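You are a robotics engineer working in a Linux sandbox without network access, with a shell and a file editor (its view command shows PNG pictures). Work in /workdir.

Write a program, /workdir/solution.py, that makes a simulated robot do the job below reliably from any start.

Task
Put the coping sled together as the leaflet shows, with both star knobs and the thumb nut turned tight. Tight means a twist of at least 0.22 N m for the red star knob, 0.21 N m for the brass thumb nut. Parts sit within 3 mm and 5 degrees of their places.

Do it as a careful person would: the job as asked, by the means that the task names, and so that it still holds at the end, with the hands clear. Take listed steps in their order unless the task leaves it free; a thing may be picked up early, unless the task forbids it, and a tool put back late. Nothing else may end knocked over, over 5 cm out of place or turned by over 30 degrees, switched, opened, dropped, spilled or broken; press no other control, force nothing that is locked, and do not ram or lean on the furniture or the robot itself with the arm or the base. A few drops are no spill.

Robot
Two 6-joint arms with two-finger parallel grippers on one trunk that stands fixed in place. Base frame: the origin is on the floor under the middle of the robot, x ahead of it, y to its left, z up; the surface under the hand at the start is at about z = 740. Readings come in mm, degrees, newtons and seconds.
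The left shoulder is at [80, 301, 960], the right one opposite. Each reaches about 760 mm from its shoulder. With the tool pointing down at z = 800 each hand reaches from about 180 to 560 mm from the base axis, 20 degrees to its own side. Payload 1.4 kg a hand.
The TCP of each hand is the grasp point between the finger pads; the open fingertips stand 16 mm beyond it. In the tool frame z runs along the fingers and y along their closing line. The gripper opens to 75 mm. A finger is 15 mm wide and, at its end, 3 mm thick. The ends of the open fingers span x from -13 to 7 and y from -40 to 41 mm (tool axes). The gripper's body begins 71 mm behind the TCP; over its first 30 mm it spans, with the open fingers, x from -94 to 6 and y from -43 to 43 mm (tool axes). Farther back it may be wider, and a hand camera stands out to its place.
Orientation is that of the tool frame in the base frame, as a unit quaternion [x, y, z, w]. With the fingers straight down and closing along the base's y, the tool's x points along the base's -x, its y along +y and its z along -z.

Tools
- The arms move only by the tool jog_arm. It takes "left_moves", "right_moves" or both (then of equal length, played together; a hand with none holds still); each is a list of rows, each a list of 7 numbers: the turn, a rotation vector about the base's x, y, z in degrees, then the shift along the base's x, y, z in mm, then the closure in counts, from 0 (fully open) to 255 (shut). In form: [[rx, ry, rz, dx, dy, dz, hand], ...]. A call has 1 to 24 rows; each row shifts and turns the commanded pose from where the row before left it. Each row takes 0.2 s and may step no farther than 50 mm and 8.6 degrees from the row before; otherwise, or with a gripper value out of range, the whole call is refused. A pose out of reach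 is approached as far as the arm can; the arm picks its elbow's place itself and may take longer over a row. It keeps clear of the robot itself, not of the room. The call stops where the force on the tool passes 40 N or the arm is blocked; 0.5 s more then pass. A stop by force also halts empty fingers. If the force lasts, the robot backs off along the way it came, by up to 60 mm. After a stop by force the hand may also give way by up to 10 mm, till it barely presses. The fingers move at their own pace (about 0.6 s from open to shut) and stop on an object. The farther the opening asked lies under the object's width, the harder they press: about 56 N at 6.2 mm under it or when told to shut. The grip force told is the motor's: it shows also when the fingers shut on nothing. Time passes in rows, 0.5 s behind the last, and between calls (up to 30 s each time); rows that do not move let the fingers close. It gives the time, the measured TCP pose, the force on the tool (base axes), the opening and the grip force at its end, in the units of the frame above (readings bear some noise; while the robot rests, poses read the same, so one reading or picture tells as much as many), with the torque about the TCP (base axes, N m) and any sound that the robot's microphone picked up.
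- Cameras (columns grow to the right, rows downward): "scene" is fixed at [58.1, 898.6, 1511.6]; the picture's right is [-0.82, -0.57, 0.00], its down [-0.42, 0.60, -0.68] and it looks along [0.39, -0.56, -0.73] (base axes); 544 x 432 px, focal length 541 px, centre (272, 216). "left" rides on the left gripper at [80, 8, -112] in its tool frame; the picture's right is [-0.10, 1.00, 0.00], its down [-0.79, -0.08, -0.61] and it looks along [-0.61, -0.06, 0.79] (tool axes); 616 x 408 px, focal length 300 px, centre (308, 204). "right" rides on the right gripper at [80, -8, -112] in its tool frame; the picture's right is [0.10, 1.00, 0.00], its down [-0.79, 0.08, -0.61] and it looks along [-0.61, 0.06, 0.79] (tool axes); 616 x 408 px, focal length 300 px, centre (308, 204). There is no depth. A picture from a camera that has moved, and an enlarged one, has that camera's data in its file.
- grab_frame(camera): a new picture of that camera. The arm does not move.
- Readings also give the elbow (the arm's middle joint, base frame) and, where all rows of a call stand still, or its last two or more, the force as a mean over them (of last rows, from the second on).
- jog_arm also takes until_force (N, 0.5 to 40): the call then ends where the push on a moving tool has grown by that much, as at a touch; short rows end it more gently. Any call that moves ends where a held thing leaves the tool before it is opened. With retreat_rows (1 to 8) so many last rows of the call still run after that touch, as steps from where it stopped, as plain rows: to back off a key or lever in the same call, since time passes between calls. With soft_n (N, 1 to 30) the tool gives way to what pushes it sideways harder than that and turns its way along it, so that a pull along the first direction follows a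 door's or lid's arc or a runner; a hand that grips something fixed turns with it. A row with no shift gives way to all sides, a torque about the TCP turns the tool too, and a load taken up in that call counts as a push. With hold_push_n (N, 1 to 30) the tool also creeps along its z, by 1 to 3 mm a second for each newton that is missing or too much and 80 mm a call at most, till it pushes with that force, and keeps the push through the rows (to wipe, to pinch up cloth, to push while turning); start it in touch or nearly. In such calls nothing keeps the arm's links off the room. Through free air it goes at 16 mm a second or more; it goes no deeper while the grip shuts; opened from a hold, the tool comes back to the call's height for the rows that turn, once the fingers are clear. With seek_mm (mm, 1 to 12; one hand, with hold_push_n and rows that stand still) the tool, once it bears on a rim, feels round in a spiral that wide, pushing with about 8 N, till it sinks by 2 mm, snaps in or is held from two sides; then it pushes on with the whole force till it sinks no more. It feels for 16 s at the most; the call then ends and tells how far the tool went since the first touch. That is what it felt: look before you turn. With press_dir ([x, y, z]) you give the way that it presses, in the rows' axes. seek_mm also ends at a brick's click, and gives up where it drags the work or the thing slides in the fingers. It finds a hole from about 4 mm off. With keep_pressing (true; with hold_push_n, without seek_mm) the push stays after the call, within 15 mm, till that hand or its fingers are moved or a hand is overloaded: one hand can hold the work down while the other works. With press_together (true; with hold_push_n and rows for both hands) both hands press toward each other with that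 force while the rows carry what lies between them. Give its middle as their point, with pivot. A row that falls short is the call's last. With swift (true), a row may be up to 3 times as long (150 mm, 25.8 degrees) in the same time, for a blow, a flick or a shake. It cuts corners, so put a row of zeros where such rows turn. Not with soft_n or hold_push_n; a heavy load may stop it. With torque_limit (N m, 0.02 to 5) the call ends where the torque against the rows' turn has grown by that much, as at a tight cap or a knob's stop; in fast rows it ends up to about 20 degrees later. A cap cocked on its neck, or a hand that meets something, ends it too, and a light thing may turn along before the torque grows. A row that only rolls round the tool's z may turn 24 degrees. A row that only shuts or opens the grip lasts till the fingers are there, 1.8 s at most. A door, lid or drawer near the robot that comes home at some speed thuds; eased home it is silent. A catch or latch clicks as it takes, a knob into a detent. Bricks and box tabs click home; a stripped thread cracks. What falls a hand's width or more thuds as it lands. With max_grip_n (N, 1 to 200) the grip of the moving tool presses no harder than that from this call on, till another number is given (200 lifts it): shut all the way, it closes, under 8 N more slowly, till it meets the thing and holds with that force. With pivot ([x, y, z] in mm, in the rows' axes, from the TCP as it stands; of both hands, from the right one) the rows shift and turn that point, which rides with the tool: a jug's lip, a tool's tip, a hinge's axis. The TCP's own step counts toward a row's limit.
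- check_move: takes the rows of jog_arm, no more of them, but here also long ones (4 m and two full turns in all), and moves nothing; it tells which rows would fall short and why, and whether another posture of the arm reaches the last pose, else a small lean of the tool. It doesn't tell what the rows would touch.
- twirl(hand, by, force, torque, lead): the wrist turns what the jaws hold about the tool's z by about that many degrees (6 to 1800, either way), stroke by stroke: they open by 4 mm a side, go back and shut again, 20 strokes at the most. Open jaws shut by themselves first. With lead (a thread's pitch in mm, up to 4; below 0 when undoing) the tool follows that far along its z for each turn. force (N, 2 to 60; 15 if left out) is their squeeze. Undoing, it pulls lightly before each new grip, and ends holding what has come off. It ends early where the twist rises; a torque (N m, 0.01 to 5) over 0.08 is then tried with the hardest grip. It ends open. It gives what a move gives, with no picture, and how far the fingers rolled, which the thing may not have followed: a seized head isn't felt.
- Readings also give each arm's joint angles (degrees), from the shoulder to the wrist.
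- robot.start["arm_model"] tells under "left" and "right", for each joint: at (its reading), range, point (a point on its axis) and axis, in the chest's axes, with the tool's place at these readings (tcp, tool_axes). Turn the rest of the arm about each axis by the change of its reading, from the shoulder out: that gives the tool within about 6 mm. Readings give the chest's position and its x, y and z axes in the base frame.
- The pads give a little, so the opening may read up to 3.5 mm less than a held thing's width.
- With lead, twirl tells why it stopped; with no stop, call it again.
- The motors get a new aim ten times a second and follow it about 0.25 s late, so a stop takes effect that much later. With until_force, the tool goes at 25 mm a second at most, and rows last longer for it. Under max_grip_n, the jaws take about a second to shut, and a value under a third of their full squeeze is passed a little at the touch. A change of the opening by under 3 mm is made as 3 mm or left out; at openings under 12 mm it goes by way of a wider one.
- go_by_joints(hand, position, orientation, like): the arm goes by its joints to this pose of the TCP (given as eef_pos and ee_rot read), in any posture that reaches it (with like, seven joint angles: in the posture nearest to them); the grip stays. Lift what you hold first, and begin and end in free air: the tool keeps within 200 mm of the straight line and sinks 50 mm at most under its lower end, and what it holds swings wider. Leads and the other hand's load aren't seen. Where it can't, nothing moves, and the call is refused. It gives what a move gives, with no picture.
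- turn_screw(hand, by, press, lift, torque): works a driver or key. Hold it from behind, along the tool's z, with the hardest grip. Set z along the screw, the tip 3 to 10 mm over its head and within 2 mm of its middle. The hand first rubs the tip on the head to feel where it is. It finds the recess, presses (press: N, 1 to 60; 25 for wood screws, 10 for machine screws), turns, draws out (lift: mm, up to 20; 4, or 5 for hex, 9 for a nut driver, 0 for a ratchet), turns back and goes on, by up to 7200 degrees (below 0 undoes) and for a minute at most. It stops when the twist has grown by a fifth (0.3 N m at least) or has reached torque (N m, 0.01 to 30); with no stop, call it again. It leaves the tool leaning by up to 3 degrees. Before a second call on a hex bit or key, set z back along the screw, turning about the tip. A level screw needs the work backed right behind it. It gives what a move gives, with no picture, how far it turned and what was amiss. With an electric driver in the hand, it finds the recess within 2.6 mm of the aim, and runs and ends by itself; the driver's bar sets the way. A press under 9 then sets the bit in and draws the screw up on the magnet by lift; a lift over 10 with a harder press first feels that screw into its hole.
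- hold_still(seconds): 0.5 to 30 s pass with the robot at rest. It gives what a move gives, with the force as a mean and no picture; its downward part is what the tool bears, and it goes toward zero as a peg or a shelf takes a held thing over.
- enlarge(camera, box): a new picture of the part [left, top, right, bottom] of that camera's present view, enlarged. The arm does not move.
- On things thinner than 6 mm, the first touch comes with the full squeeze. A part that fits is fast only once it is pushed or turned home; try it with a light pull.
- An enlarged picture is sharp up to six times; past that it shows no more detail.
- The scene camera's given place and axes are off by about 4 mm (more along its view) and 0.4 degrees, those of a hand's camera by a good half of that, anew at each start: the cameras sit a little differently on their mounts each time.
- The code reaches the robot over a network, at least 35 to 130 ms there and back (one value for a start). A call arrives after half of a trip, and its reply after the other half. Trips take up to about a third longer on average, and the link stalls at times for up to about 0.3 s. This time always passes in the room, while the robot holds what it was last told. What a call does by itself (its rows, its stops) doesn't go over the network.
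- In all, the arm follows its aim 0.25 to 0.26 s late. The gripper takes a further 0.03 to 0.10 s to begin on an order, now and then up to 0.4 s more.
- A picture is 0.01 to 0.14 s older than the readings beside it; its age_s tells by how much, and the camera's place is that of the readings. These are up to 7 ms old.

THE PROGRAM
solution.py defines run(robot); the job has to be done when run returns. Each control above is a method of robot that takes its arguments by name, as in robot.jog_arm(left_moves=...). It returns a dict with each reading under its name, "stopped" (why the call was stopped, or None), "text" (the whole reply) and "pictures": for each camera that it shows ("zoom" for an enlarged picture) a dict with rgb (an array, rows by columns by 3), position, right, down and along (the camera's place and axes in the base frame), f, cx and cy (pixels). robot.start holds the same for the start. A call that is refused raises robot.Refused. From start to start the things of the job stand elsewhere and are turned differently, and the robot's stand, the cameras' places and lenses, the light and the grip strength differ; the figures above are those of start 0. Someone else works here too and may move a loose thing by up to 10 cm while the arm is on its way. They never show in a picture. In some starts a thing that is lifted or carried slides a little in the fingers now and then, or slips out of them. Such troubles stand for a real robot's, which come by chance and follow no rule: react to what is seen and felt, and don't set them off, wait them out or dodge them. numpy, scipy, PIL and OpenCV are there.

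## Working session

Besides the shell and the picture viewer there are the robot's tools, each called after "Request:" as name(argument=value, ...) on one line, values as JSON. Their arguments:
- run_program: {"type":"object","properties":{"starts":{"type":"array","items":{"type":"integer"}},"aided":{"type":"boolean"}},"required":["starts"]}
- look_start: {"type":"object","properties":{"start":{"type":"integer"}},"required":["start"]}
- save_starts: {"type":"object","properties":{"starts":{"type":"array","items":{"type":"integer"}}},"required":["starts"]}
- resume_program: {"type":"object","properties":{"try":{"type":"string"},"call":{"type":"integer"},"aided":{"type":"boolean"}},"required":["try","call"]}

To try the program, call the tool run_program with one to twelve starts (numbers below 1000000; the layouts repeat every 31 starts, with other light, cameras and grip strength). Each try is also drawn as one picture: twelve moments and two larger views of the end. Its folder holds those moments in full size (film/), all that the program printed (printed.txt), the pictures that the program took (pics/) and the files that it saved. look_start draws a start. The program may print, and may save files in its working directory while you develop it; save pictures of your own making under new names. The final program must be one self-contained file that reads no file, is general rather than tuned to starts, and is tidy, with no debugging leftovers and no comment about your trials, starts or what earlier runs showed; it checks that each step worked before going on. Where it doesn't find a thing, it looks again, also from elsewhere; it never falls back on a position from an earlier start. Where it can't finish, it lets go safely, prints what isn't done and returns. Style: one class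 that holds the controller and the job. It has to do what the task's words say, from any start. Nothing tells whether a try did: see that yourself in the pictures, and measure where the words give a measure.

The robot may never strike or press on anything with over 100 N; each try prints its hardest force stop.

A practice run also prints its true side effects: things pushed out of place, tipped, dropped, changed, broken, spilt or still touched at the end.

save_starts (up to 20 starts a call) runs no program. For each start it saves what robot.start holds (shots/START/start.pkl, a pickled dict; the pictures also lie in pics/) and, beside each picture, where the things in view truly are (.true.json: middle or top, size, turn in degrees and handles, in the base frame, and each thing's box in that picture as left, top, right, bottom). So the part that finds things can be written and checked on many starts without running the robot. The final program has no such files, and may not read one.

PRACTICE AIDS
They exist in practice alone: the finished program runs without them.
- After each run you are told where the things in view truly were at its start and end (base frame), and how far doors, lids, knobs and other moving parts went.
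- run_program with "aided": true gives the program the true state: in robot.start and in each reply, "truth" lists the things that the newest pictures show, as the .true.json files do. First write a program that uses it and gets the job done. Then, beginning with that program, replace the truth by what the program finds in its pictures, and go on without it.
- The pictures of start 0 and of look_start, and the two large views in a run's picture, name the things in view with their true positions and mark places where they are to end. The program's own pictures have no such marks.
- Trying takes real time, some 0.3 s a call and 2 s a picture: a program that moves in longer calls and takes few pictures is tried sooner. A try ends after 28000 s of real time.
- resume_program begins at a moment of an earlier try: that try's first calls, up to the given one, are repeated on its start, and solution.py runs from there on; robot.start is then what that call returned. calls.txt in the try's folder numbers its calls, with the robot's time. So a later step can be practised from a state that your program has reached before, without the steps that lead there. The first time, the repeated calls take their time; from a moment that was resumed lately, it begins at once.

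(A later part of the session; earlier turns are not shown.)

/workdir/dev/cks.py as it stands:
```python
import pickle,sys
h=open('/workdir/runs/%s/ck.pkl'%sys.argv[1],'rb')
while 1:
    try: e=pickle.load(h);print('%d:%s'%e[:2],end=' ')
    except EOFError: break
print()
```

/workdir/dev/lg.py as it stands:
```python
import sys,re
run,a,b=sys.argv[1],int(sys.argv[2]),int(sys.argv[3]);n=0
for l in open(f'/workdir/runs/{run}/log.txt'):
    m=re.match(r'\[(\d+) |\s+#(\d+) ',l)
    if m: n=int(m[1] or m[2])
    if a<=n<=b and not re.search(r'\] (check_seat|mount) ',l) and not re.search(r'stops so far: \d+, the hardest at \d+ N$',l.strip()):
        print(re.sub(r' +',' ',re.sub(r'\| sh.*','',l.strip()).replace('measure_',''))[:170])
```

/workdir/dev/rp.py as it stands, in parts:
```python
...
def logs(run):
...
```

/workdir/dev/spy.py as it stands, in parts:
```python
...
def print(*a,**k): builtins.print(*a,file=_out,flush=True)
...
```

View /tmp/m.png

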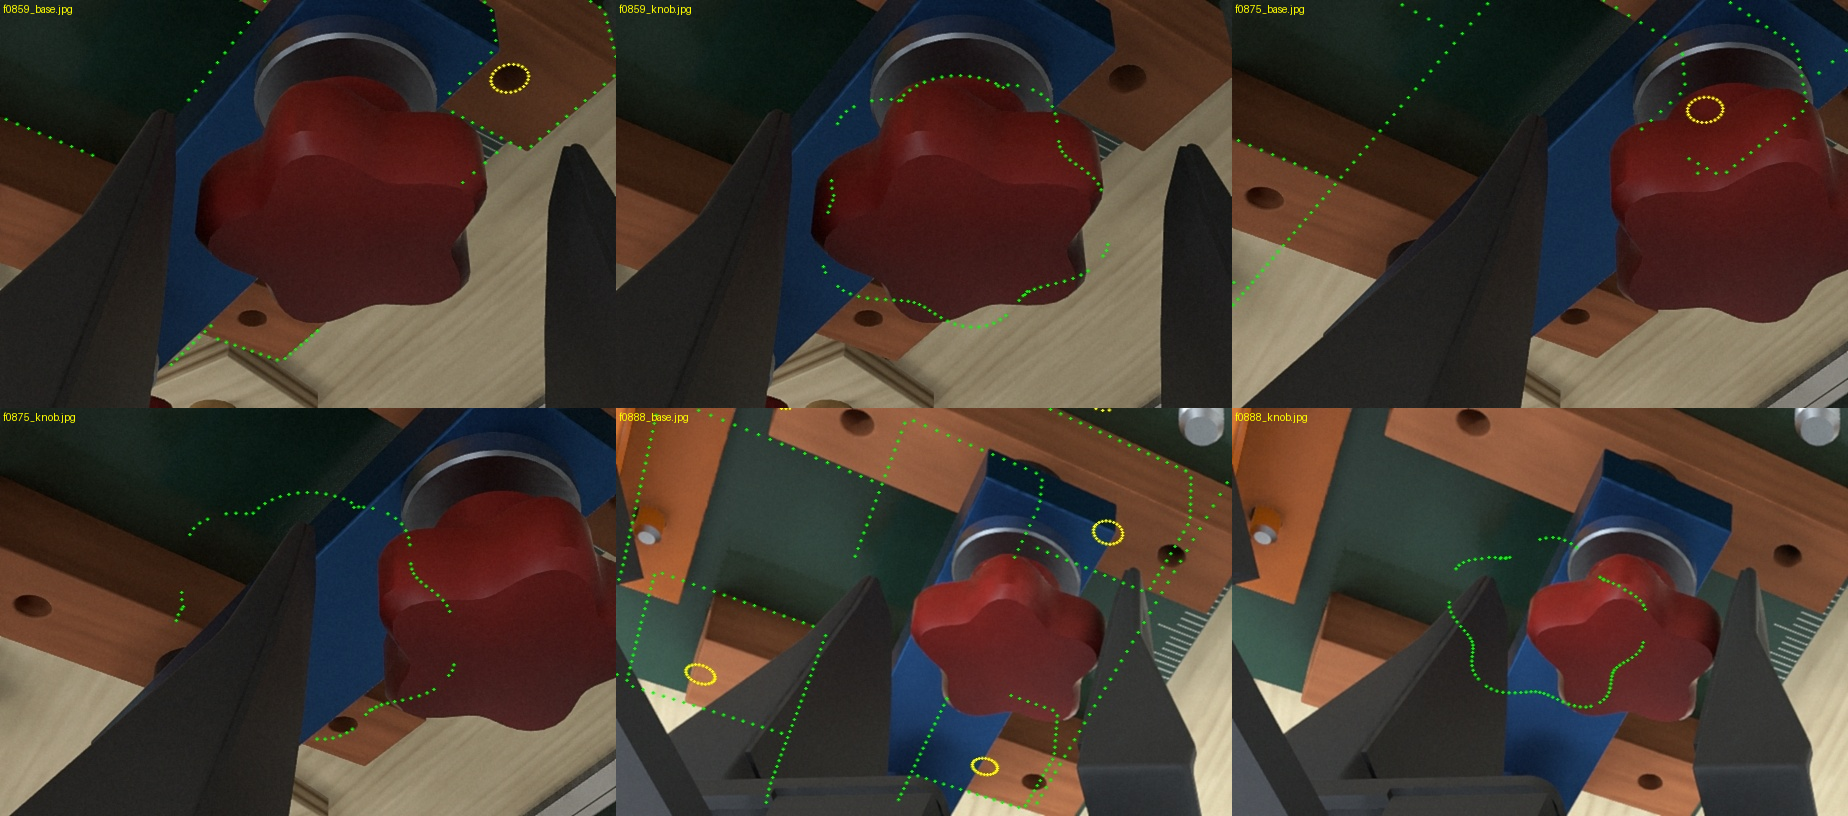

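```bash
cd /workdir && cat dev/trace.py | cut -c1-260; cat dev/ck.py | cut -c1-220; cat src/a_geom.py
```

```text
import time,os
def _wrap(name,fmt):
    f=getattr(SledBuilder,name)
    def g(S,*a,**k):
        t=time.process_time();r=f(S,*a,**k)
        try: m=fmt(S,r,*a,**k)
        except Exception as e: m='fmt error %r'%e
        if m is not None: print('[%d %.0fs] %s %s'%(S.robot.n,S.robot.clock,name,m))
        return r
    setattr(SledBuilder,name,g)
LASTFIT=[None]
_fit=fit
def fit(shape,colour,views,prior,spread,blockers=(),reach=6.0,start=None,riders=()):
    r=_fit(shape,colour,views,prior,spread,blockers,reach,start,riders);r.d=to_vector(inv(prior)@r.pose);LASTFIT[0]=r
    if DRAW and shape is BASE: paint(views[-1],shape,r.pose,blockers,'base',riders)
    return r
_fp=fit_part
def fit_part(kind,view,prior,spread,blockers,reach):
    global DRAW
    d=DRAW;DRAW=0;r=_fp(kind,view,prior,spread,blockers,reach);DRAW=d;r.d=to_vector(inv(prior)@r.pose);LASTFIT[0]=r
    if spread[2,2]!=64: paint(view,kind.shape,r.pose,blockers,kind.name.split()[-1])
    return r
DRAW=1
_look=SledBuilder.look
def look(S,*a,**k):
    v=_look(S,*a,**k);v.n=S.robot.n;return v
SledBuilder.look=look
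def _f():
    r=LASTFIT[0];return 'sh %.2f/%.2f n %d d %s'%(r.share,r.ends,r.count,r.d.round(1))
LOG=[]
def look(S,arm,*a,**k):
    v=_look(S,arm,*a,**k);v.n=S.robot.n
    LOG.append(dict(n=v.n,h=arm.name,q=v.q.copy(),way=v.way.copy(),width=v.opening,state=S.state.copy(),cov=S.covariance.astype(np.float32),mount=arm.mount,wood=arm.wood,base=S.base,table=S.table,
        fix={k:f[0] for k,f in S.fixtures.items()},parts=[dict(pose=p.pose,mounted=p.mounted,seat=p.seat,in_camera=p.in_camera,held=p is arm.held,rest=getattr(p,'rest',None)) for p in S.parts],
        pic=dict(f=v.f,centre=v.centre,pose=v.pose)))
    with open('views.pkl','ab') as f: pickle.dump(LOG.pop(),f)
    return v
SledBuilder.look=look

def paint(v,shape,pose,blockers,tag,riders=()):
    im=v.raw.astype(np.uint8).copy()
    for sh,po,me in [(shape,pose,0)]+[(p.kind.shape,pose@p.seat,p) for p in riders if p.kind.span]:
        P,N,G=contour(sh,po,list(blockers)+[b for p in riders if p is not me for b in moved(p.kind.shape.solids,pose@p.seat)])
        for u,g in zip(project(v,apply(po,P)),G):
            if abs(u).max()<1e4: cv2.circle(im,(int((u[0]-.5)*16),int((u[1]-.5)*16)),16,[(0,255,0),(0,255,255),(255,255,0),(255,0,255),(0,0,255)][g],-1,cv2.LINE_AA,4)
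    cv2.imwrite('f%04d_%s.jpg'%(v.n,tag),im[...,::-1])
_wrap('measure_loose',lambda S,r,*a:_f())
_wrap('measure_held',lambda S,r,arm,*a,**k:'%s w %.1f %s'%(r,arm.width,_f()))
_wrap('misfit',lambda S,r,arm,goal:'z%.0f %s | %s'%(goal[2,3],None if r[1] is None else r[1].round(1),_f()))
_wrap('lower',lambda S,r,arm,s:'%s %.1f'%(r,S.height_over(arm,s)))
_wrap('enter',lambda S,r,*a:r)
_wrap('sink',lambda S,r,arm,s,h,b=0:'to %.0f b%.0f got %.1f %s'%(h,b,r,to_vector(inv(S.base_pose()@s)@nearest_twin(arm.held.kind,S.held_pose(arm),S.base_pose()@s,True))[[0,1,3,4]].round(1)))
_wrap('wiggle',lambda S,r,*a:'')
_wrap('aim',lambda S,r,*a:r)
_wrap('check_seat',lambda S,r,*a:'%s %s'%(r,_f()))
_wrap('inspect',lambda S,r,*a:'%s %s'%(None if r is None else r.round(1),_f()))
_wrap('plan_strokes',lambda S,r,*a:r and (r.arm.name,r.tilt,r.start,r.end,round(r.cost,1)))
_tw=[]
def _t(S,r,way,b):
    a=way.arm;_tw.append('%.2f/%.0f'%(r,S.hand_yaw(way)))
_wrap('twist',_t)
def _st(S,r,way,h,y):
    m='%s h %.1f from %.0f to %.0f w %.1f: %s'%(r,h,y,S.hand_yaw(way),way.arm.width,' '.join(_tw));_tw.clear();return m
_wrap('stroke',_st)
_wrap('screw_down',lambda S,r,*a:r)
_wrap('take',lambda S,r,*a:r)
_wrap('thread_on',lambda S,r,*a:r)
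_mount=SledBuilder.mount
def mount(S,kind,seat):
    save_ck(S,kind.name.split()[-1]);r=_mount(S,kind,seat);print('[%d %.0fs] mount %s %s'%(S.robot.n,S.robot.clock,kind.name,r));return r
SledBuilder.mount=mount
def _w(w): return '%s %s t%d%s c%.1f%s'%(w.part.kind.name.split()[-1],w.hand[0],w.tilt,'k%d'%w.skew if w.skew else '',w.cost,'' if w.seated else ' relay')
_carry=SledBuilder.carry
def carry(S,way,*a):
    print('[%d %.0fs] choose %s'%(S.robot.n,S.robot.clock,_w(way)))
    print('True [',way.part.pose[:3,3].round(),round(yaw_of(way.part.pose)),'h',way.heading,'to',way.target[:3,3].round(),round(yaw_of(way.target)))
    return _carry(S,way,*a)
SledBuilder.carry=carry
_wrap('choose',lambda S,r,k,s:None if r else 'NONE '+k.name)
_wrap('search',lambda S,r,p:'%s %s'%(p.kind.name,r and p.pose[:3,3].round()))
_wrap('search_base',lambda S,r:'%s %s'%(r,S.state[:3].round(1)))
_wrap('review',lambda S,r,*a:str(r))
_wrap('put_by',lambda S,r,*a:'')
_wrap('set_down',lambda S,r,*a:None if r else 'False')
_wrap('slide_base',lambda S,r,g:'%s %s wanted %s %.0f'%(r,S.state[:3].round(1),g[:2,3].round(),yaw_of(g)))
def _ps(S,r):
    save_ck(S,'slide');return '%s %d parts'%(gap(S.base_pose(),r.goal)[2:5].round(),len(r.parts))
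_wrap('plan_slide',_ps)
_wrap('look_round',lambda S,r,*a:'%s %s %s'%(r,S.state[:3].round(),' '.join(p.kind.name for p in S.parts if p.pose is None)))
_wrap('route',lambda S,r,*a:None if r else 'None')
_rf=SledBuilder.reach_for
def reach_for(S,arm,part,grasp):
    n=S.robot.n;r=_rf(S,arm,part,grasp)
    print('[%d %.0fs] reach_for %s calls %d miss %s'%(S.robot.n,S.robot.clock,r,S.robot.n-n,(inv(S.tool(arm))@part.pose@grasp)[:3,3].round(1) if r else ''));return r
SledBuilder.reach_for=reach_for
import pickle,io,zlib,base64
def _shared():
    d={k.name:k for k in KINDS};d.update(board=BOARD_SKIN,leaflet=LEAFLET_SKIN,trunk=TRUNK_SKIN);return d
def dump_ck(S):
    ids={id(v):k for k,v in _shared().items()}
    class P(pickle.Pickler):
        def persistent_id(s,o):
            if id(o) in ids: return ids[id(o)]
            if o is Record: return 'Record'
            if isinstance(o,np.ndarray) and o.ndim==3 and o.shape[0]>100: return 'none'
    f=io.BytesIO();P(f).dump({k:v for k,v in S.__dict__.items() if k!='robot' and not callable(v)});return zlib.compress(f.getvalue())
def load_ck(robot,b):
    sh=dict(_shared(),Record=Record,none=None)
    class U(pickle.Unpickler):
        def persistent_load(s,k): return sh[k]
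    S=SledBuilder.__new__(SledBuilder);S.__dict__.update(U(io.BytesIO(zlib.decompress(b))).load());S.robot=robot;return S
def save_ck(S,tag=''):
    with open('ck.pkl','ab') as f: pickle.dump((S.robot.n,tag,dump_ck(S)),f)
def resumed(robot):
    robot=Spy(robot);robot.n=CKN;return load_ck(robot,base64.b64decode(CK))
"""Assembles the coping sled with two soft arms, guided by the cameras on the hands.

Lengths are in mm and angles in degrees; a pose is a 4 x 4 matrix.
"""
from contextlib import suppress
from itertools import product

import cv2
import numpy as np
from scipy import ndimage
from scipy.linalg import block_diag
from scipy.spatial import ConvexHull, cKDTree
from scipy.spatial.transform import Rotation

norm = np.linalg.norm
inv = np.linalg.inv
TABLE = 740.0


class Record:
    """A bundle of named values."""

    def __init__(self, **values):
        self.__dict__.update(values)


# ---------------------------------------------------------------- poses

def shift(x, y=None, z=0.0):
    pose = np.eye(4)
    pose[:3, 3] = x if y is None else (x, y, z)
    return pose


def turn(axis, angle):
    c, s = np.cos(np.radians(angle)), np.sin(np.radians(angle))
    i, j = {"x": (1, 2), "y": (2, 0), "z": (0, 1)}[axis]
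    pose = np.eye(4)
    pose[i, i], pose[i, j], pose[j, i], pose[j, j] = c, -s, s, c
    return pose


def from_vector(v):
    """Pose of [rotation vector, shift]."""
    pose = shift(v[3:])
    pose[:3, :3] = cv2.Rodrigues(np.radians(np.asarray(v[:3], float)))[0]
    return pose


def to_vector(pose):
    return np.r_[Rotation.from_matrix(pose[:3, :3]).as_rotvec(degrees=True), pose[:3, 3]]


def apply(pose, points):
    return np.asarray(points, float) @ pose[:3, :3].T + pose[:3, 3]


def gap(a, b):
    """The turn and the shift, in base axes, that take pose a to pose b."""
    return np.r_[to_vector(b @ inv(a))[:3], b[:3, 3] - a[:3, 3]]


def on_table(x, y, yaw=0.0, z=0.0):
    return shift(x, y, TABLE + z) @ turn("z", yaw)


def yaw_of(pose):
    return np.degrees(np.arctan2(pose[1, 0] - pose[0, 1], pose[0, 0] + pose[1, 1]))


def lean_of(pose):
    return np.degrees(np.arccos(np.clip(pose[2, 2], -1, 1)))


def levelled(pose):
    return shift(pose[:3, 3]) @ turn("z", yaw_of(pose))


def apart(a, b):
    """The distance between two poses along the table."""
    return norm(a[:2, 3] - b[:2, 3])


def wrap(angle, period=360.0):
    return (angle + period / 2) % period - period / 2


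def unit(v):
    return v / np.maximum(norm(v, axis=-1, keepdims=True), 1e-9)


def between(a, b, share):
    """The pose that share of the way from a to b."""
    step = to_vector(inv(a) @ b)
    return a @ from_vector(step * share)


# ---------------------------------------------------------------- arm kinematics

SIDE = {"left": 1, "right": -1}
DOWN = turn("y", 180)
WRIST_TO_TCP = np.array([44.0, 0.0, 166.3])
UPPER_ARM, FOREARM = 264.0, np.hypot(245.0, 60.0)
ELBOW_BEND = np.degrees(np.arctan2(60.0, 245.0))
JOINT_LOW = np.array([-110.0, -20, 24, -85, -80, -115])
JOINT_HIGH = np.array([110.0, 112, 160, 85, 80, 115])
LEAD_ROOM = np.array([2.5, 2.5, 0, 2.5, 2.5, 2.5])
BENT = 28.0  # with a straighter elbow, its friction reads as a force that may stop the robot
ASTRAY = 2.0  # a joint this far from where it should rest is blocked, or the robot has reset its command
FRICTION = np.array([0.42, 1.75, 0.95, 1.05, 1.05, 0.85])
STIFFNESS = np.array([1.1, 0.7, 0.6, 0.14, 0.14, 0.14])  # N m for each degree that a joint trails
# An arm's errors: six joint offsets, six joints' play, two sags, and the lean and shift of its root.
ERROR_MEAN = np.array([0, 0.8, 0, 0, 0, 0, 0.19, 0.08, 0.04, 0.11, 0.18, 0.11, 0.2, 1.3, 0, -1, 0, 0, 0])
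ERROR_SPREAD = np.array([0.4, 0.5, 1.2, 2.5, 2.5, 3, *[0.04] * 6, 0.3, 0.4, 0.2, 0.3, 20, 20, 20])


def joint_frames(root, q):
    """Frames of the six joints (swing, shoulder, elbow, pitch, roll, spin) and of the tool."""
    frames = [root @ turn("z", q[0])]
    for offset, axis, angle in (((20, 0, 0), "y", q[1]), ((0, 0, UPPER_ARM), "y", q[2] - 90),
                                ((245, 0, 60), "y", q[3] - 90), ((0, 0, -74), "x", q[4]),
                                ((0, 0, 0), "z", q[5])):
        frames.append(frames[-1] @ shift(*offset) @ turn(axis, angle))
    return frames + [frames[-1] @ DOWN @ shift(WRIST_TO_TCP)]


def forward(root, q):
    return joint_frames(root, q)[-1]


def inverse(root, pose):
    """Joint angles for a tool pose, elbow up; None beyond the arm's length."""
    pose = inv(root) @ pose
    wrist = apply(pose, -WRIST_TO_TCP)
    swing = np.degrees(np.arctan2(wrist[1], wrist[0]))
    m = turn("z", -swing) @ pose @ DOWN
    pitch = np.arctan2(m[0, 2], m[2, 2])
    roll, spin = np.degrees([np.arcsin(np.clip(-m[1, 2], -1, 1)), np.arctan2(m[1, 0], m[1, 1])])
    out, up = np.hypot(*wrist[:2]) - 20 + 74 * np.sin(pitch), wrist[2] + 74 * np.cos(pitch)
    cosine = (out ** 2 + up ** 2 - UPPER_ARM ** 2 - FOREARM ** 2) / (2 * UPPER_ARM * FOREARM)
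    if abs(cosine) > 1:
        return None
    bend = np.arccos(cosine)
    lift = np.degrees(np.arctan2(out, up) - np.arctan2(FOREARM * np.sin(bend), UPPER_ARM + FOREARM * cosine))
    elbow = np.degrees(bend) + ELBOW_BEND
    return np.array([swing, lift, elbow, np.degrees(pitch) + 180 - lift - elbow, roll, spin])


def jacobian(root, q):
    """The tool's turn (degrees) and shift (mm) in base axes for one degree of each joint."""
    frames = joint_frames(root, q)
    axes = np.array([frame[:3, axis] for frame, axis in zip(frames, (2, 1, 1, 1, 0, 2))])
    levers = frames[-1][:3, 3] - np.array([frame[:3, 3] for frame in frames[:6]])
    return np.vstack([axes.T, np.radians(np.cross(axes, levers)).T])


def tool_pose(point, yaw, tilt=0.0):
    """Fingers down at a point; tilt swings the fingertips forward, away from the camera."""
    return shift(point) @ turn("z", yaw) @ turn("y", -tilt) @ DOWN


def tool_reading(reply, hand):
    pose = shift(reply[hand + "_eef_pos"])
    pose[:3, :3] = Rotation.from_quat(reply[hand + "_ee_rot"]).as_matrix()
    return pose


def refine(root, q, pose, doubt=0.04):
    """Joint angles that agree best with both the rounded joint readings and the pose reading."""
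    rates = jacobian(root, q) / 0.05
    return q + np.linalg.solve(rates.T @ rates + np.eye(6) / doubt ** 2, rates.T @ gap(forward(root, q), pose) / 0.05)


def weight_on_joints(q):
    """How the arm's weight on the shoulder and on the wrist's pitch differs from the usual."""
    return np.sin(np.radians(q[1])) - 0.7, np.sin(np.radians(q[1] + q[2] + q[3])) - 0.26


def friction_scale(q):
    """The shoulder's friction grows with its load."""
    return np.array([1, 0.66 + 0.58 * np.sin(np.radians(q[1])), 1, 1, 1, 1])


def subdivided(path, step):
    """Joint angles along a path, at most a step apart."""
    return np.vstack([np.linspace(a, b, int(np.abs(b - a).max() / step) + 1, endpoint=False)
                      for a, b in zip(path, path[1:])] + [path[-1]])


def timed(root, path, pace):
    """Joint angles for each row along a path, with a gentle start and end."""
    path = subdivided(path, 8)
    poses = [forward(root, q) for q in path]
    steps = np.array([gap(a, b) for a, b in zip(poses, poses[1:])])
    needs = norm(steps[:, :3], axis=1) / 7.5, norm(steps[:, 3:], axis=1) / 42, np.abs(np.diff(path[:, 2])) / 9
    rows = np.r_[0, np.cumsum(np.max(needs, 0) + 1e-6)]
    count = int(rows[-1] / pace + min(2.5, 1 + 3 * rows[-1] / pace))
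    speed = np.minimum(1, np.minimum(np.arange(count) + 1, count - np.arange(count) - 0.4) / 2.0)
    times = np.cumsum(speed) / speed.sum() * rows[-1]
    return np.array([np.interp(times, rows, joint) for joint in path.T]).T
```

```bash
cd /workdir && cat dev/verbose.py | cut -c1-300; cat dev/build.py; python3 dev/cks.py 055_start16; cat dev/t23.py; dev/py - <<'E'
from rp import *
L=logs('055_start16')
for n in sorted(L):
    if 810<=n<=890: e=L[n];print(n,e['h'],e['q'].round(1),e['state'][:3].round(1),e['width'],e['fix'].get('leaflet')[:3,3].round())
E
```

```text
_play=SledBuilder.play
def play(S,arm,commands,hold=0,**o):
    q0=arm.q.copy();c0=arm.command.copy();t0=S.tool(arm)[:3,3]
    r=_play(S,arm,commands,hold,**o)
    print('   play#%d %s clo %d cmd %s -> %s | q %s -> %s | tool %s -> %s cmdpos %s f %s w %.1f fr %s %s'%(S.robot.n,r,arm.closure,c0.round(1),arm.command.round(1),q0.round(1),arm.q.round(1),t0.round(1),S.tool(arm)[:3,3].round(1),(forward(arm.root,arm.command)[:3,3]-forward(arm.root,arm.q)[:3,3]).ro
    return r
SledBuilder.play=play
import sys,glob,pickle,base64
parts=[open(f).read() for f in sorted(glob.glob('/workdir/src/[a-z]_*.py'))]
s=''.join(parts)
open('/workdir/dev/core.py','w').write(s)
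for f in sys.argv[1:]:
    if ':' in f:
        run,n=f.split(':');h=open(f'/workdir/runs/{run}/ck.pkl','rb');b=None
        while 1:
            try: e=pickle.load(h)
            except EOFError: break
            if e[0]==int(n): b=e[2]
        s+='\n\nCKN=%s\nCK=%r\n'%(n,base64.b64encode(b))
    else: s+='\n\n'+open(f).read()
open('/workdir/solution.py','w').write(s)
38:slide 51:slide 51:guard 199:block 267:block 334:spacer 375:spacer 416:bar 481:washer 518:washer 548:knob 781:knob 988:knob 
def run(robot):
    S=resumed(robot);S.steps=STEPS[sum(p.mounted for p in S.parts):]
    for a in S.arms.values(): print(a.name,a.friction.T,S.state[a.errors],a.command,a.q)
    way=S.choose(*S.steps[0]); print(S.take(way))
811 right [33.  54.6 55.8 51.   1.7 -0.4] [482.7 -19.3  85.1] 55.4 [654.  30. 740.]
812 right [33.  54.6 55.8 50.9  1.7 -0.4] [482.7 -19.3  85.1] 55.4 [654.  30. 740.]
821 right [  33.4   66.4   35.4   77.2  -13.5 -100.4] [483.2 -18.9  85.1] 55.4 [654.  30. 740.]
822 right [  33.4   66.5   35.1   77.4  -13.5 -100.4] [483.2 -18.9  85.1] 55.4 [654.  30. 740.]
832 right [ 33.5  66.2  35.3  77.3 -13.  -99.9] [484.6 -18.3  85. ] 55.5 [654.  30. 740.]
833 right [ 33.5  66.4  34.9  77.5 -13.  -99.9] [484.6 -18.3  85. ] 55.5 [654.  30. 740.]
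845 right [  33.6   68.4   31.5   79.   -12.9 -100.6] [485.9 -17.   84.5] 55.5 [654.  30. 740.]
846 right [  33.6   68.6   31.1   79.2  -12.9 -100.7] [485.9 -17.   84.5] 55.5 [654.  30. 740.]
858 right [  33.9   69.3   29.4   78.   -13.2 -100.4] [488.2 -14.6  84.4] 55.4 [654.  30. 740.]
859 right [  33.9   69.5   29.    78.2  -13.2 -100.4] [488.2 -14.6  84.4] 55.4 [654.  30. 740.]
874 right [ 34.   72.4  23.6  75.1 -13.8 -94.9] [491.8 -11.   84.3] 55.6 [654.  30. 740.]
875 right [ 34.   72.6  23.3  75.3 -13.8 -94.9] [491.8 -11.   84.3] 55.6 [654.  30. 740.]
887 left [-19.1  47.6  30.8  79.5 -10.3 -37.7] [491.8 -11.   84.3] 75.0 [654.  30. 740.]
888 left [-19.1  47.6  30.7  79.5 -10.3 -37.7] [491.8 -11.   84.3] 75.0 [654.  30. 740.]
```

```bash
cd /workdir && python3 dev/lg.py 055_start16 51 160 | uniq -c | cut -c1-200; python3 dev/lg.py 055_start16 872 912 | uniq -c | cut -c1-200 | head -30; cat src/p_survey.py src/q_grasp.py
```

```text
      1 [51 91s] search_base True [482.6 -6.2 87.9]
      1 [51 91s] slide_base True [482.6 -6.2 87.9] wanted [481. -5.] 88
      1 [51 91s] plan_slide [0. 0. 0.] 0 parts
      1 [51 91s] choose guard l t35k15 c13.1
      1 True [ [622. 275. 740.] 90 h 180 to [423. -4. 752.] 88
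      1 [56 120s] loose sh 1.00/1.00 n 114 d [-0.8 0.3 -0.1 0. -0.9 1.9]
      1 [58 122s] loose sh 0.49/0.19 n 86 d [ 0.3 -0.4 -0. 0.2 -0.5 -3.2]
      1 [60 126s] loose sh 1.00/1.00 n 121 d [-0.8 0.5 -0.1 5.7 2.1 2.4]
      1 [63 130s] loose sh 0.52/0.22 n 91 d [ 0. -0.4 0.1 1.4 -0.3 0.5]
      1 [65 134s] loose sh 0.88/1.00 n 102 d [-0.8 0.5 -0.1 7.1 1.3 3.4]
      1 [68 137s] loose sh 0.46/0.16 n 106 d [ 0.7 0.2 0.1 1.2 2.5 -7. ]
      1 [71 141s] loose sh 0.49/0.19 n 91 d [ 0.3 -0.4 -0.1 1. -0.2 -3.5]
      1 [72 148s] reach_for False calls 16 miss
      1 [75 153s] search chip guard [601. 279. 728.]
      1 [75 153s] take False
      1 [75 153s] choose guard l t15 c6.3
      1 True [ [601. 279. 728.] 90 h 180 to [423. -4. 752.] 88
      1 [79 159s] loose sh 0.18/0.16 n 22 d [-0.2 0.6 -2.1 13.9 1.7 2. ]
      1 [81 165s] search chip guard [619. 277. 743.]
      1 [81 165s] take False
      1 [81 165s] choose guard l t25k15 c16.5
      1 True [ [619. 277. 743.] 90 h 180 to [423. -4. 752.] 88
      1 [84 173s] loose sh 1.00/1.00 n 131 d [-0.8 0.5 -0.1 1.8 -6.2 1.5]
      1 [88 179s] loose sh 1.00/1.00 n 119 d [-0.3 0.4 0. 2.6 -2.2 2.2]
      1 #89 jog_arm: stops so far: 1, the hardest at 40 N / stopped in row 5 (left hand): the force on the tool passed its limit at 40 N (the readings are from after the stop); t
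      1 [92 182s] loose sh 0.99/1.00 n 112 d [-0.6 0.4 -0.2 3.7 -0.4 2.3]
      1 [93 182s] loose sh 0.99/1.00 n 114 d [-0.7 0.4 -0. 3.2 0.1 2.7]
      1 [94 182s] loose sh 1.00/1.00 n 115 d [-0.7 0.5 -0. 4. 1.1 2.5]
      1 [95 182s] loose sh 1.00/1.00 n 114 d [-0.7 0.5 -0. 3.9 1.1 2.6]
      1 [96 182s] loose sh 1.00/1.00 n 115 d [-0.8 0.5 0. 3.9 1.1 2.5]
      1 [96 182s] reach_for False calls 12 miss
      9 [96 182s] route None
      1 [96 182s] search chip guard False
      1 [96 182s] take False
      1 [96 182s] choose NONE chip guard
      1 [152 276s] look_round True [482. -6. 88.]
      1 [152 276s] choose guard l t45k15 c23.4
      1 True [ [622. 277. 740.] 89 h 180 to [422. -4. 752.] 88
      1 [157 308s] loose sh 1.00/1.00 n 138 d [-0.7 0.2 0.3 -1.5 -0.4 3.1]
      1 [159 310s] loose sh 0.49/0.19 n 76 d [-0.1 -0.4 0.1 1.8 -3.6 1.9]
      1 [872 1284s] stroke True h 5.4 from 477 to 302 w 36.6: 0.04/472 0.06/400 0.06/328 0.09/323 0.09/316 0.10/310 0.46/307 0.53/302
      1 [875 1285s] inspect None sh 0.07/0.06 n 5 d [ 0. 0.1 -2.1 0.2 0. -0.3]
     12 [875 1285s] route None
      1 [886 1313s] review None
      1 [886 1313s] screw_down False
      1 [888 1313s] inspect None sh 0.05/0.05 n 5 d [ 0.1 0. 5.8 0.1 -0.2 0.8]
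      6 [889 1319s] route None
      6 [900 1337s] route None
      1 [910 1354s] review None
      1 Traceback (most recent call last):
      1 File "solution.py", line 2254, in g
      1 try: return f(S)
      1 ~^^^
      1 File "solution.py", line 2076, in assemble
      1 while self.base and self.steps and self.mount(*self.steps[0]):
      1 ~~~~~~~~~~^^^^^^^^^^^^^^^^
      1 File "solution.py", line 2222, in mount
      1 ~~~~~~^^^^^^^^^^^^^
      1 File "solution.py", line 2062, in mount
      1 if self.check_seat(part, place):
      1 ~~~~~~~~~~~~~~~^^^^^^^^^^^^^
      1 File "solution.py", line 2157, in g
      1 t=time.process_time();r=f(S,*a,**k)
      1 ~^^^^^^^^^^
      1 File "solution.py", line 1808, in check_seat
      1 self.search(part)
      1 ~~~~~~~~~~~^^^^^^
      1 File "solution.py", line 2157, in g
      1 t=time.process_time();r=f(S,*a,**k)
      1 ~^^^^^^^^^^

    # ------------------------------------------------------------ finding things

    def survey(self, stations):
        """Takes pictures of the table from stations given as swing, reach, height, yaw and tilt."""
        views = []
        for arm in sorted(self.arms.values(), key=lambda arm: arm.parked):
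            side = SIDE[arm.name]
            self.fingers(arm, 75)
            for swing, reach, height, yaw, tilt in stations:
                point = apply(arm.root @ turn("z", side * swing), (reach, 0, 0))
                goal = self.solve(arm, tool_pose((*point[:2], TABLE + height), side * yaw, tilt))
                if goal is not None and self.travel(arm, goal):
                    views.append(self.look(arm))
                    if arm.mount is arm.told_mount:
                        self.calibrate_mount(arm)
        return views

    def viewpoints(self, point, away):
        """Arms and joint angles, the easiest first, from which a camera has a point in free view that far away."""
        points, found = self.obstacles(), []
        for arm in [arm for arm in self.arms.values() if arm.held] or self.arms.values():
            for yaw, tilt in product(range(0, 360, 20), (5, 20, 35)):
                pose = tool_pose(point, yaw, tilt) @ shift(-apply(arm.mount, (0, -0.3 * away, 0.95 * away)))
                cost = TILTS[5] * tilt / 30 + 2 * arm.parked + self.effort(arm, pose, pose, 75, points, 8)
                if cost < np.inf and self.clearance(arm, self.solve(arm, pose), 75, points) > 15:
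                    found.append(Record(cost=cost, arm=arm, yaw=yaw, angles=self.solve(arm, pose)))
        chosen = []
        for candidate in sorted(found, key=lambda candidate: candidate.cost):
            if all(abs(wrap(candidate.yaw - other.yaw)) > 45 for other in chosen):
                chosen.append(candidate)
        return chosen

    def views_of(self, point, away):
        """Pictures of a point from one side after another, by the hand that holds something if there is one."""
        for viewpoint in self.viewpoints(point, away)[:4]:
            if not viewpoint.arm.held:
                viewpoint.arm.closure = 0
            if self.travel(viewpoint.arm, viewpoint.angles):
                yield self.look(viewpoint.arm)

    def search_base(self):
        """Looks for the base round the place where it was; tells whether it was found."""
        return any(self.measure_base([view], anywhere=True) is not None
                   for view in self.views_of(self.base_pose()[:3, 3], 340))

    def search(self, part):
        """Looks for a part round the place where it was, from several sides; tells whether it was found."""
        if not any(part in self.notice(view) for view in self.views_of(part.pose[:3, 3], 290)):
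            part.pose = None
        return part.pose is not None

    def map_table(self, views):
        """Finds the table's top and the leaflet that stands on it."""
        wood, white = (np.max([plan_view(view, self.camera(view), colour_mask(name, view.image), 0) for view in views], 0)
                       for name in ("wood", "white"))
        score, pose = match_rectangle(white * (1 - wood), wood, (210, 96), 25, range(-178, 0, 2))
        if score > 0.3:
            self.fixtures["leaflet"] = pose @ shift(0, -96, 0), LEAFLET_SKIN
        labels, _ = ndimage.label(ndimage.binary_opening(wood > 0.5, iterations=2))
        top = labels == np.bincount(labels[labels > 0]).argmax()
        self.table = ConvexHull(GRID[top][:, :2]).equations

    def inside_table(self, points):
        """How far some points stay from the table's edge."""
        return -(np.atleast_2d(points)[:, :2] @ self.table[:, :2].T + self.table[:, 2]).max()

    def sightings(self, view, kinds=KINDS):
        """The loose parts that a view seems to show, each with a measure of how sure that is."""
        camera, seen = self.camera(view), []
        built = [apply(inv(camera) @ self.place_of(part), body.points)
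                 for part in self.parts if part.mounted for body in part.kind.shape.solids]
        view.hand = view.hand | silhouette(view, built, 5)
        for kind in kinds:
            for overlap, pose in match_blobs(view, camera, kind, [(shift(0, 0, PEG_HEIGHT * (kind is WASHER)), kind.period)]):
                beyond_base = (np.abs(apply(inv(self.base_pose()), pose[:3, 3])[:2]) - (125, 75)).max()
                steep = unit(camera[:3, 3] - pose[:3, 3])[2] > 0.3
                if not steep or beyond_base < 0 or self.inside_table(pose[:3, 3]) < 0 or self.behind_leaflet(pose[:3, 3]):
                    continue
                spread = np.diag([1, 1, 8 if kind.period else 0.5, 5, 5, 3]) ** 2
                found = fit_lying(kind, view, inv(camera) @ pose, spread, view.fingers, 5)
                sure = overlap * found.share * wood_around(view, kind.shape, found.pose)
                if sure > 0.15:
                    seen.append(Record(kind=kind, pose=levelled(camera @ found.pose), level=pose[2, 3] - TABLE, sure=sure,
                                       weight=(sure / found.pose[2, 3]) ** 2))
        return seen

    def behind_leaflet(self, point):
        if "leaflet" not in self.fixtures:
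            return False
        x, y, _ = apply(inv(self.fixtures["leaflet"][0]), point)
        return abs(x) < 210 and y > 0

    def find_parts(self, views):
        """Gives each loose part the place where most views show one of its kind."""
        seen = sorted((s for view in views for s in self.sightings(view)), key=lambda s: -s.weight)
        groups = []
        for s in seen:
            group = next((g for g in groups if g[0].kind is s.kind and apart(g[0].pose, s.pose) < 28), None)
            groups.append([s]) if group is None else group.append(s)
        loose = [part for part in self.parts if not part.mounted]
        for part in loose:
            part.pose = None
        for group in sorted(groups, key=lambda g: -sum(s.sure ** 2 for s in g)):
            kind, pose = group[0].kind, group[0].pose.copy()
            pose[:3, 3] = np.average([s.pose[:3, 3] for s in group], 0, [s.weight for s in group])
            part = next((part for part in loose if part.kind is kind and part.pose is None), None)
            others = self.obstacles(fixed=False)
            if part and distance(others, moved(kind.shape.solids, pose)) > -2:
                part.pose, part.level = pose, group[0].level

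    def find_board(self):
        """The peg board lies under the two washers."""
        poses = [part.pose for part in self.parts if part.kind is WASHER and part.pose is not None]
        if "board" not in self.fixtures and len(poses) == 2 and abs(apart(*poses) - 60) < 15:
            a, b = (pose[:2, 3] for pose in poses)
            self.fixtures["board"] = on_table(*(a + b) / 2, np.degrees(np.arctan2(*(b - a)[::-1]))), BOARD_SKIN

    # ------------------------------------------------------------ choosing grasps

    def effort(self, arm, pose, start, opening, points, bound=np.inf):
        """How awkward it is to come straight to a tool pose from a start; infinite if that is over a bound."""
        path, joints, room = [], np.inf, np.inf
        for step in np.linspace(0, start[:3, 3] - pose[:3, 3], 4):
            path.append(self.solve(arm, shift(step) @ pose))
            joints = min(joints, 0 if path[-1] is None else self.room_in_joints(arm, path[-1]))
            if joints < 3 or 25 / joints > bound:
                return np.inf
        for angles in path:
            room = min(room, self.clearance(arm, angles, opening, points))
            if room < 2 or 25 / joints + 15 / room > bound:
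                return np.inf
        straight = max(BENT + 10 - min(angles[2] for angles in path), 0)
        failures = sum(norm(gap(failed, pose) / FAILED_NEAR) < 1 for failed in self.failed)
        return 25 / joints + 15 / room + straight / 3 + 5 * failures

    def options(self, kind, pose, points, rise=None, skews=(0,)):
        """For each arm and each way to hold a part at a pose: the least cost, and the heading and skew that have it.

        With a rise the pose is a seat, to which the part comes straight down from that height.
        """
        points = points[(points[:, 2] > pose[2, 3] + 1) & (norm(points[:, :2] - pose[:2, 3], axis=1) < 420)]
        with_own = np.vstack([points, apply(pose, kind.skin)])
        step = 180 if kind.period > 100 else 36 if kind is KNOB and not rise else 15
        tilts = TILTS if rise else {**TILTS, **STRETCHES}
        best = {}
        for (arm, span), tilt in product(zip(self.arms.values(), self.spans(pose[:3, 3])), tilts):
            if span > 790 or tips_at(kind, tilt) > max(kind.height - 5.5, kind.tips):
                continue
            for skew, heading in product(skews, np.arange(0, 360, step) + 90 * (kind is KNOB)):
                key = arm.name, tilt, heading * (kind.period == 360)
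                cost = tilts[tilt] + (strain(span) if rise else 2 * (skew != 0) + abs(skew) / 10)
                bound, tool = best.get(key, (32,))[0], pose @ swung(kind, heading, skew) @ grasp_on(kind, heading, tilt)
                start = shift(0, 0, rise) @ tool if rise else hover_over(kind, tool)
                if cost < bound and (not skew or distance(points, moved(kind.shape.solids, pose @ swung(kind, heading, skew))) > 0):
                    cost += self.effort(arm, tool, start, opening_for(kind, skew), with_own if skew else points, bound - cost)
                    if cost < bound:
                        best[key] = cost, heading, skew
        return best

    def pick_options(self, part, points):
        skews = (0, 15, -15, 30, -30, 42, -42) if part.kind.period > 100 else (0, 12, -12) if part.kind is KNOB else (0,)
        return self.options(part.kind, part.pose, points, skews=skews)

    def seat_options(self, kind, seat, points, base):
        return self.options(kind, base @ seat, points, entries(seat)[0] + 25)

    def spots(self, kind, points, wish):
        """Free places on the table for a part, in the order of a function of the place."""
        cells, near, found = GRID[::4, ::4].reshape(-1, 3), cKDTree(points[:, :2]), []
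        for cell in cells[np.argsort(wish(cells))[:900]]:
            if all(norm(cell - pose[:3, 3]) > 45 for pose in found):
                for yaw in range(0, kind.period, 45) if kind.period > 100 else [0]:
                    outline = apply(on_table(*cell[:2], yaw), kind.skin[::5])
                    if self.inside_table(outline) > 20 and near.query(outline[:, :2])[0].min() > 24:
                        found.append(on_table(*cell[:2], yaw))
                        yield found[-1]

    def spans(self, points):
        """How far some points are from the left and from the right shoulder."""
        return np.array([norm(points[..., :2] - arm.root[:2, 3], axis=-1) for arm in self.arms.values()])

    def relay(self, part, place, starts, ends=None, avoid=(), without=()):
        """The cheapest carry from a place to a spot on the table, clear of some points, counting the next carry too."""
        points = self.obstacles([part, *without])
        hands = [list(SIDE).index(min(options, key=options.get)[0]) for options in (starts, ends) if options]
        taken = np.vstack([points, apply(self.base_pose(), footprint(145, 95)), *avoid])
        best = cheapest([])

        def wish(cells):
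            return np.abs(self.spans(cells)[hands] - 400).max(0) + 0.15 * norm(cells - place[:3, 3], axis=1)

        for count, spot in enumerate(self.spots(part.kind, taken, wish) if starts and ends != {} else ()):
            if count >= (12 if best.cost < 20 else 40 if best.cost < np.inf else 120):
                break
            there = self.options(part.kind, spot, points)
            way = link(starts, there, part, spot)
            way.cost += RELAY_COST * (1 + part.moves) + link(there, there if ends is None else ends, part, spot).cost
            best = cheapest([best, way])
        return best

    def plan(self, part, seat, without=()):
        """The next carry that brings a part to its seat: straight there, or to a spot where it is taken anew."""
        points = self.obstacles([part, *without])
        starts, ends = self.pick_options(part, points), self.seat_options(part.kind, seat, points, self.base_pose())
        best = link(starts, ends, part, self.base_pose() @ seat)
        best.seated = True
        if best.cost > RELAY_COST + 5:
            best = cheapest([best, self.relay(part, part.pose, starts, ends, without=without)])
        return best

    def plan_aside(self, part, avoid=()):
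        """The carry that takes a part out of the way."""
        starts = self.pick_options(part, self.obstacles([part]))
        return self.relay(part, part.pose, starts, avoid=[apply(part.pose, footprint(30, 30)), *avoid])

    def loose(self, kinds=KINDS):
        return [part for part in self.parts if part.pose is not None and not part.mounted and part.kind in kinds]

    def choose(self, kind, seat):
        """The best carry toward filling a seat; it may be one that clears a neighbour away first."""
        best = cheapest(self.plan(part, seat) for part in self.loose([kind]))
        for part in self.loose([kind]):
            places = part.pose, self.base_pose() @ seat
            others = sorted((other for other in self.loose() if other is not part),
                            key=lambda other: min(apart(other.pose, place) for place in places))
            for count in range(1, min(len(others), 5) + 1):
                if best.cost < 12 + 4 * count:
                    break
                then = self.plan(part, seat, others[:count])
                if then.cost + 8 * count < best.cost:
                    needed = [apply(place, footprint(110, 110)) for place in (*places, then.target)]
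                    way = self.plan_aside(others[count - 1], needed)
                    way.cost = then.cost + way.cost * count
                    best = cheapest([best, way])
                    break
        return best if best.cost < np.inf else None
```

```bash
cd /workdir && ls runs/055_start16 | grep -E "^f00[5-9].*guard|^f01[56].*guard"
```

```text
f0056_guard.jpg
f0058_guard.jpg
f0060_guard.jpg
f0063_guard.jpg
f0065_guard.jpg
f0068_guard.jpg
f0070_guard.jpg
f0071_guard.jpg
f0075_guard.jpg
f0078_guard.jpg
f0079_guard.jpg
f0081_guard.jpg
f0084_guard.jpg
f0087_guard.jpg
f0088_guard.jpg
f0091_guard.jpg
f0092_guard.jpg
f0093_guard.jpg
f0094_guard.jpg
f0095_guard.jpg
f0096_guard.jpg
f0157_guard.jpg
f0159_guard.jpg
f0161_guard.jpg
f0163_guard.jpg
f0165_guard.jpg
```

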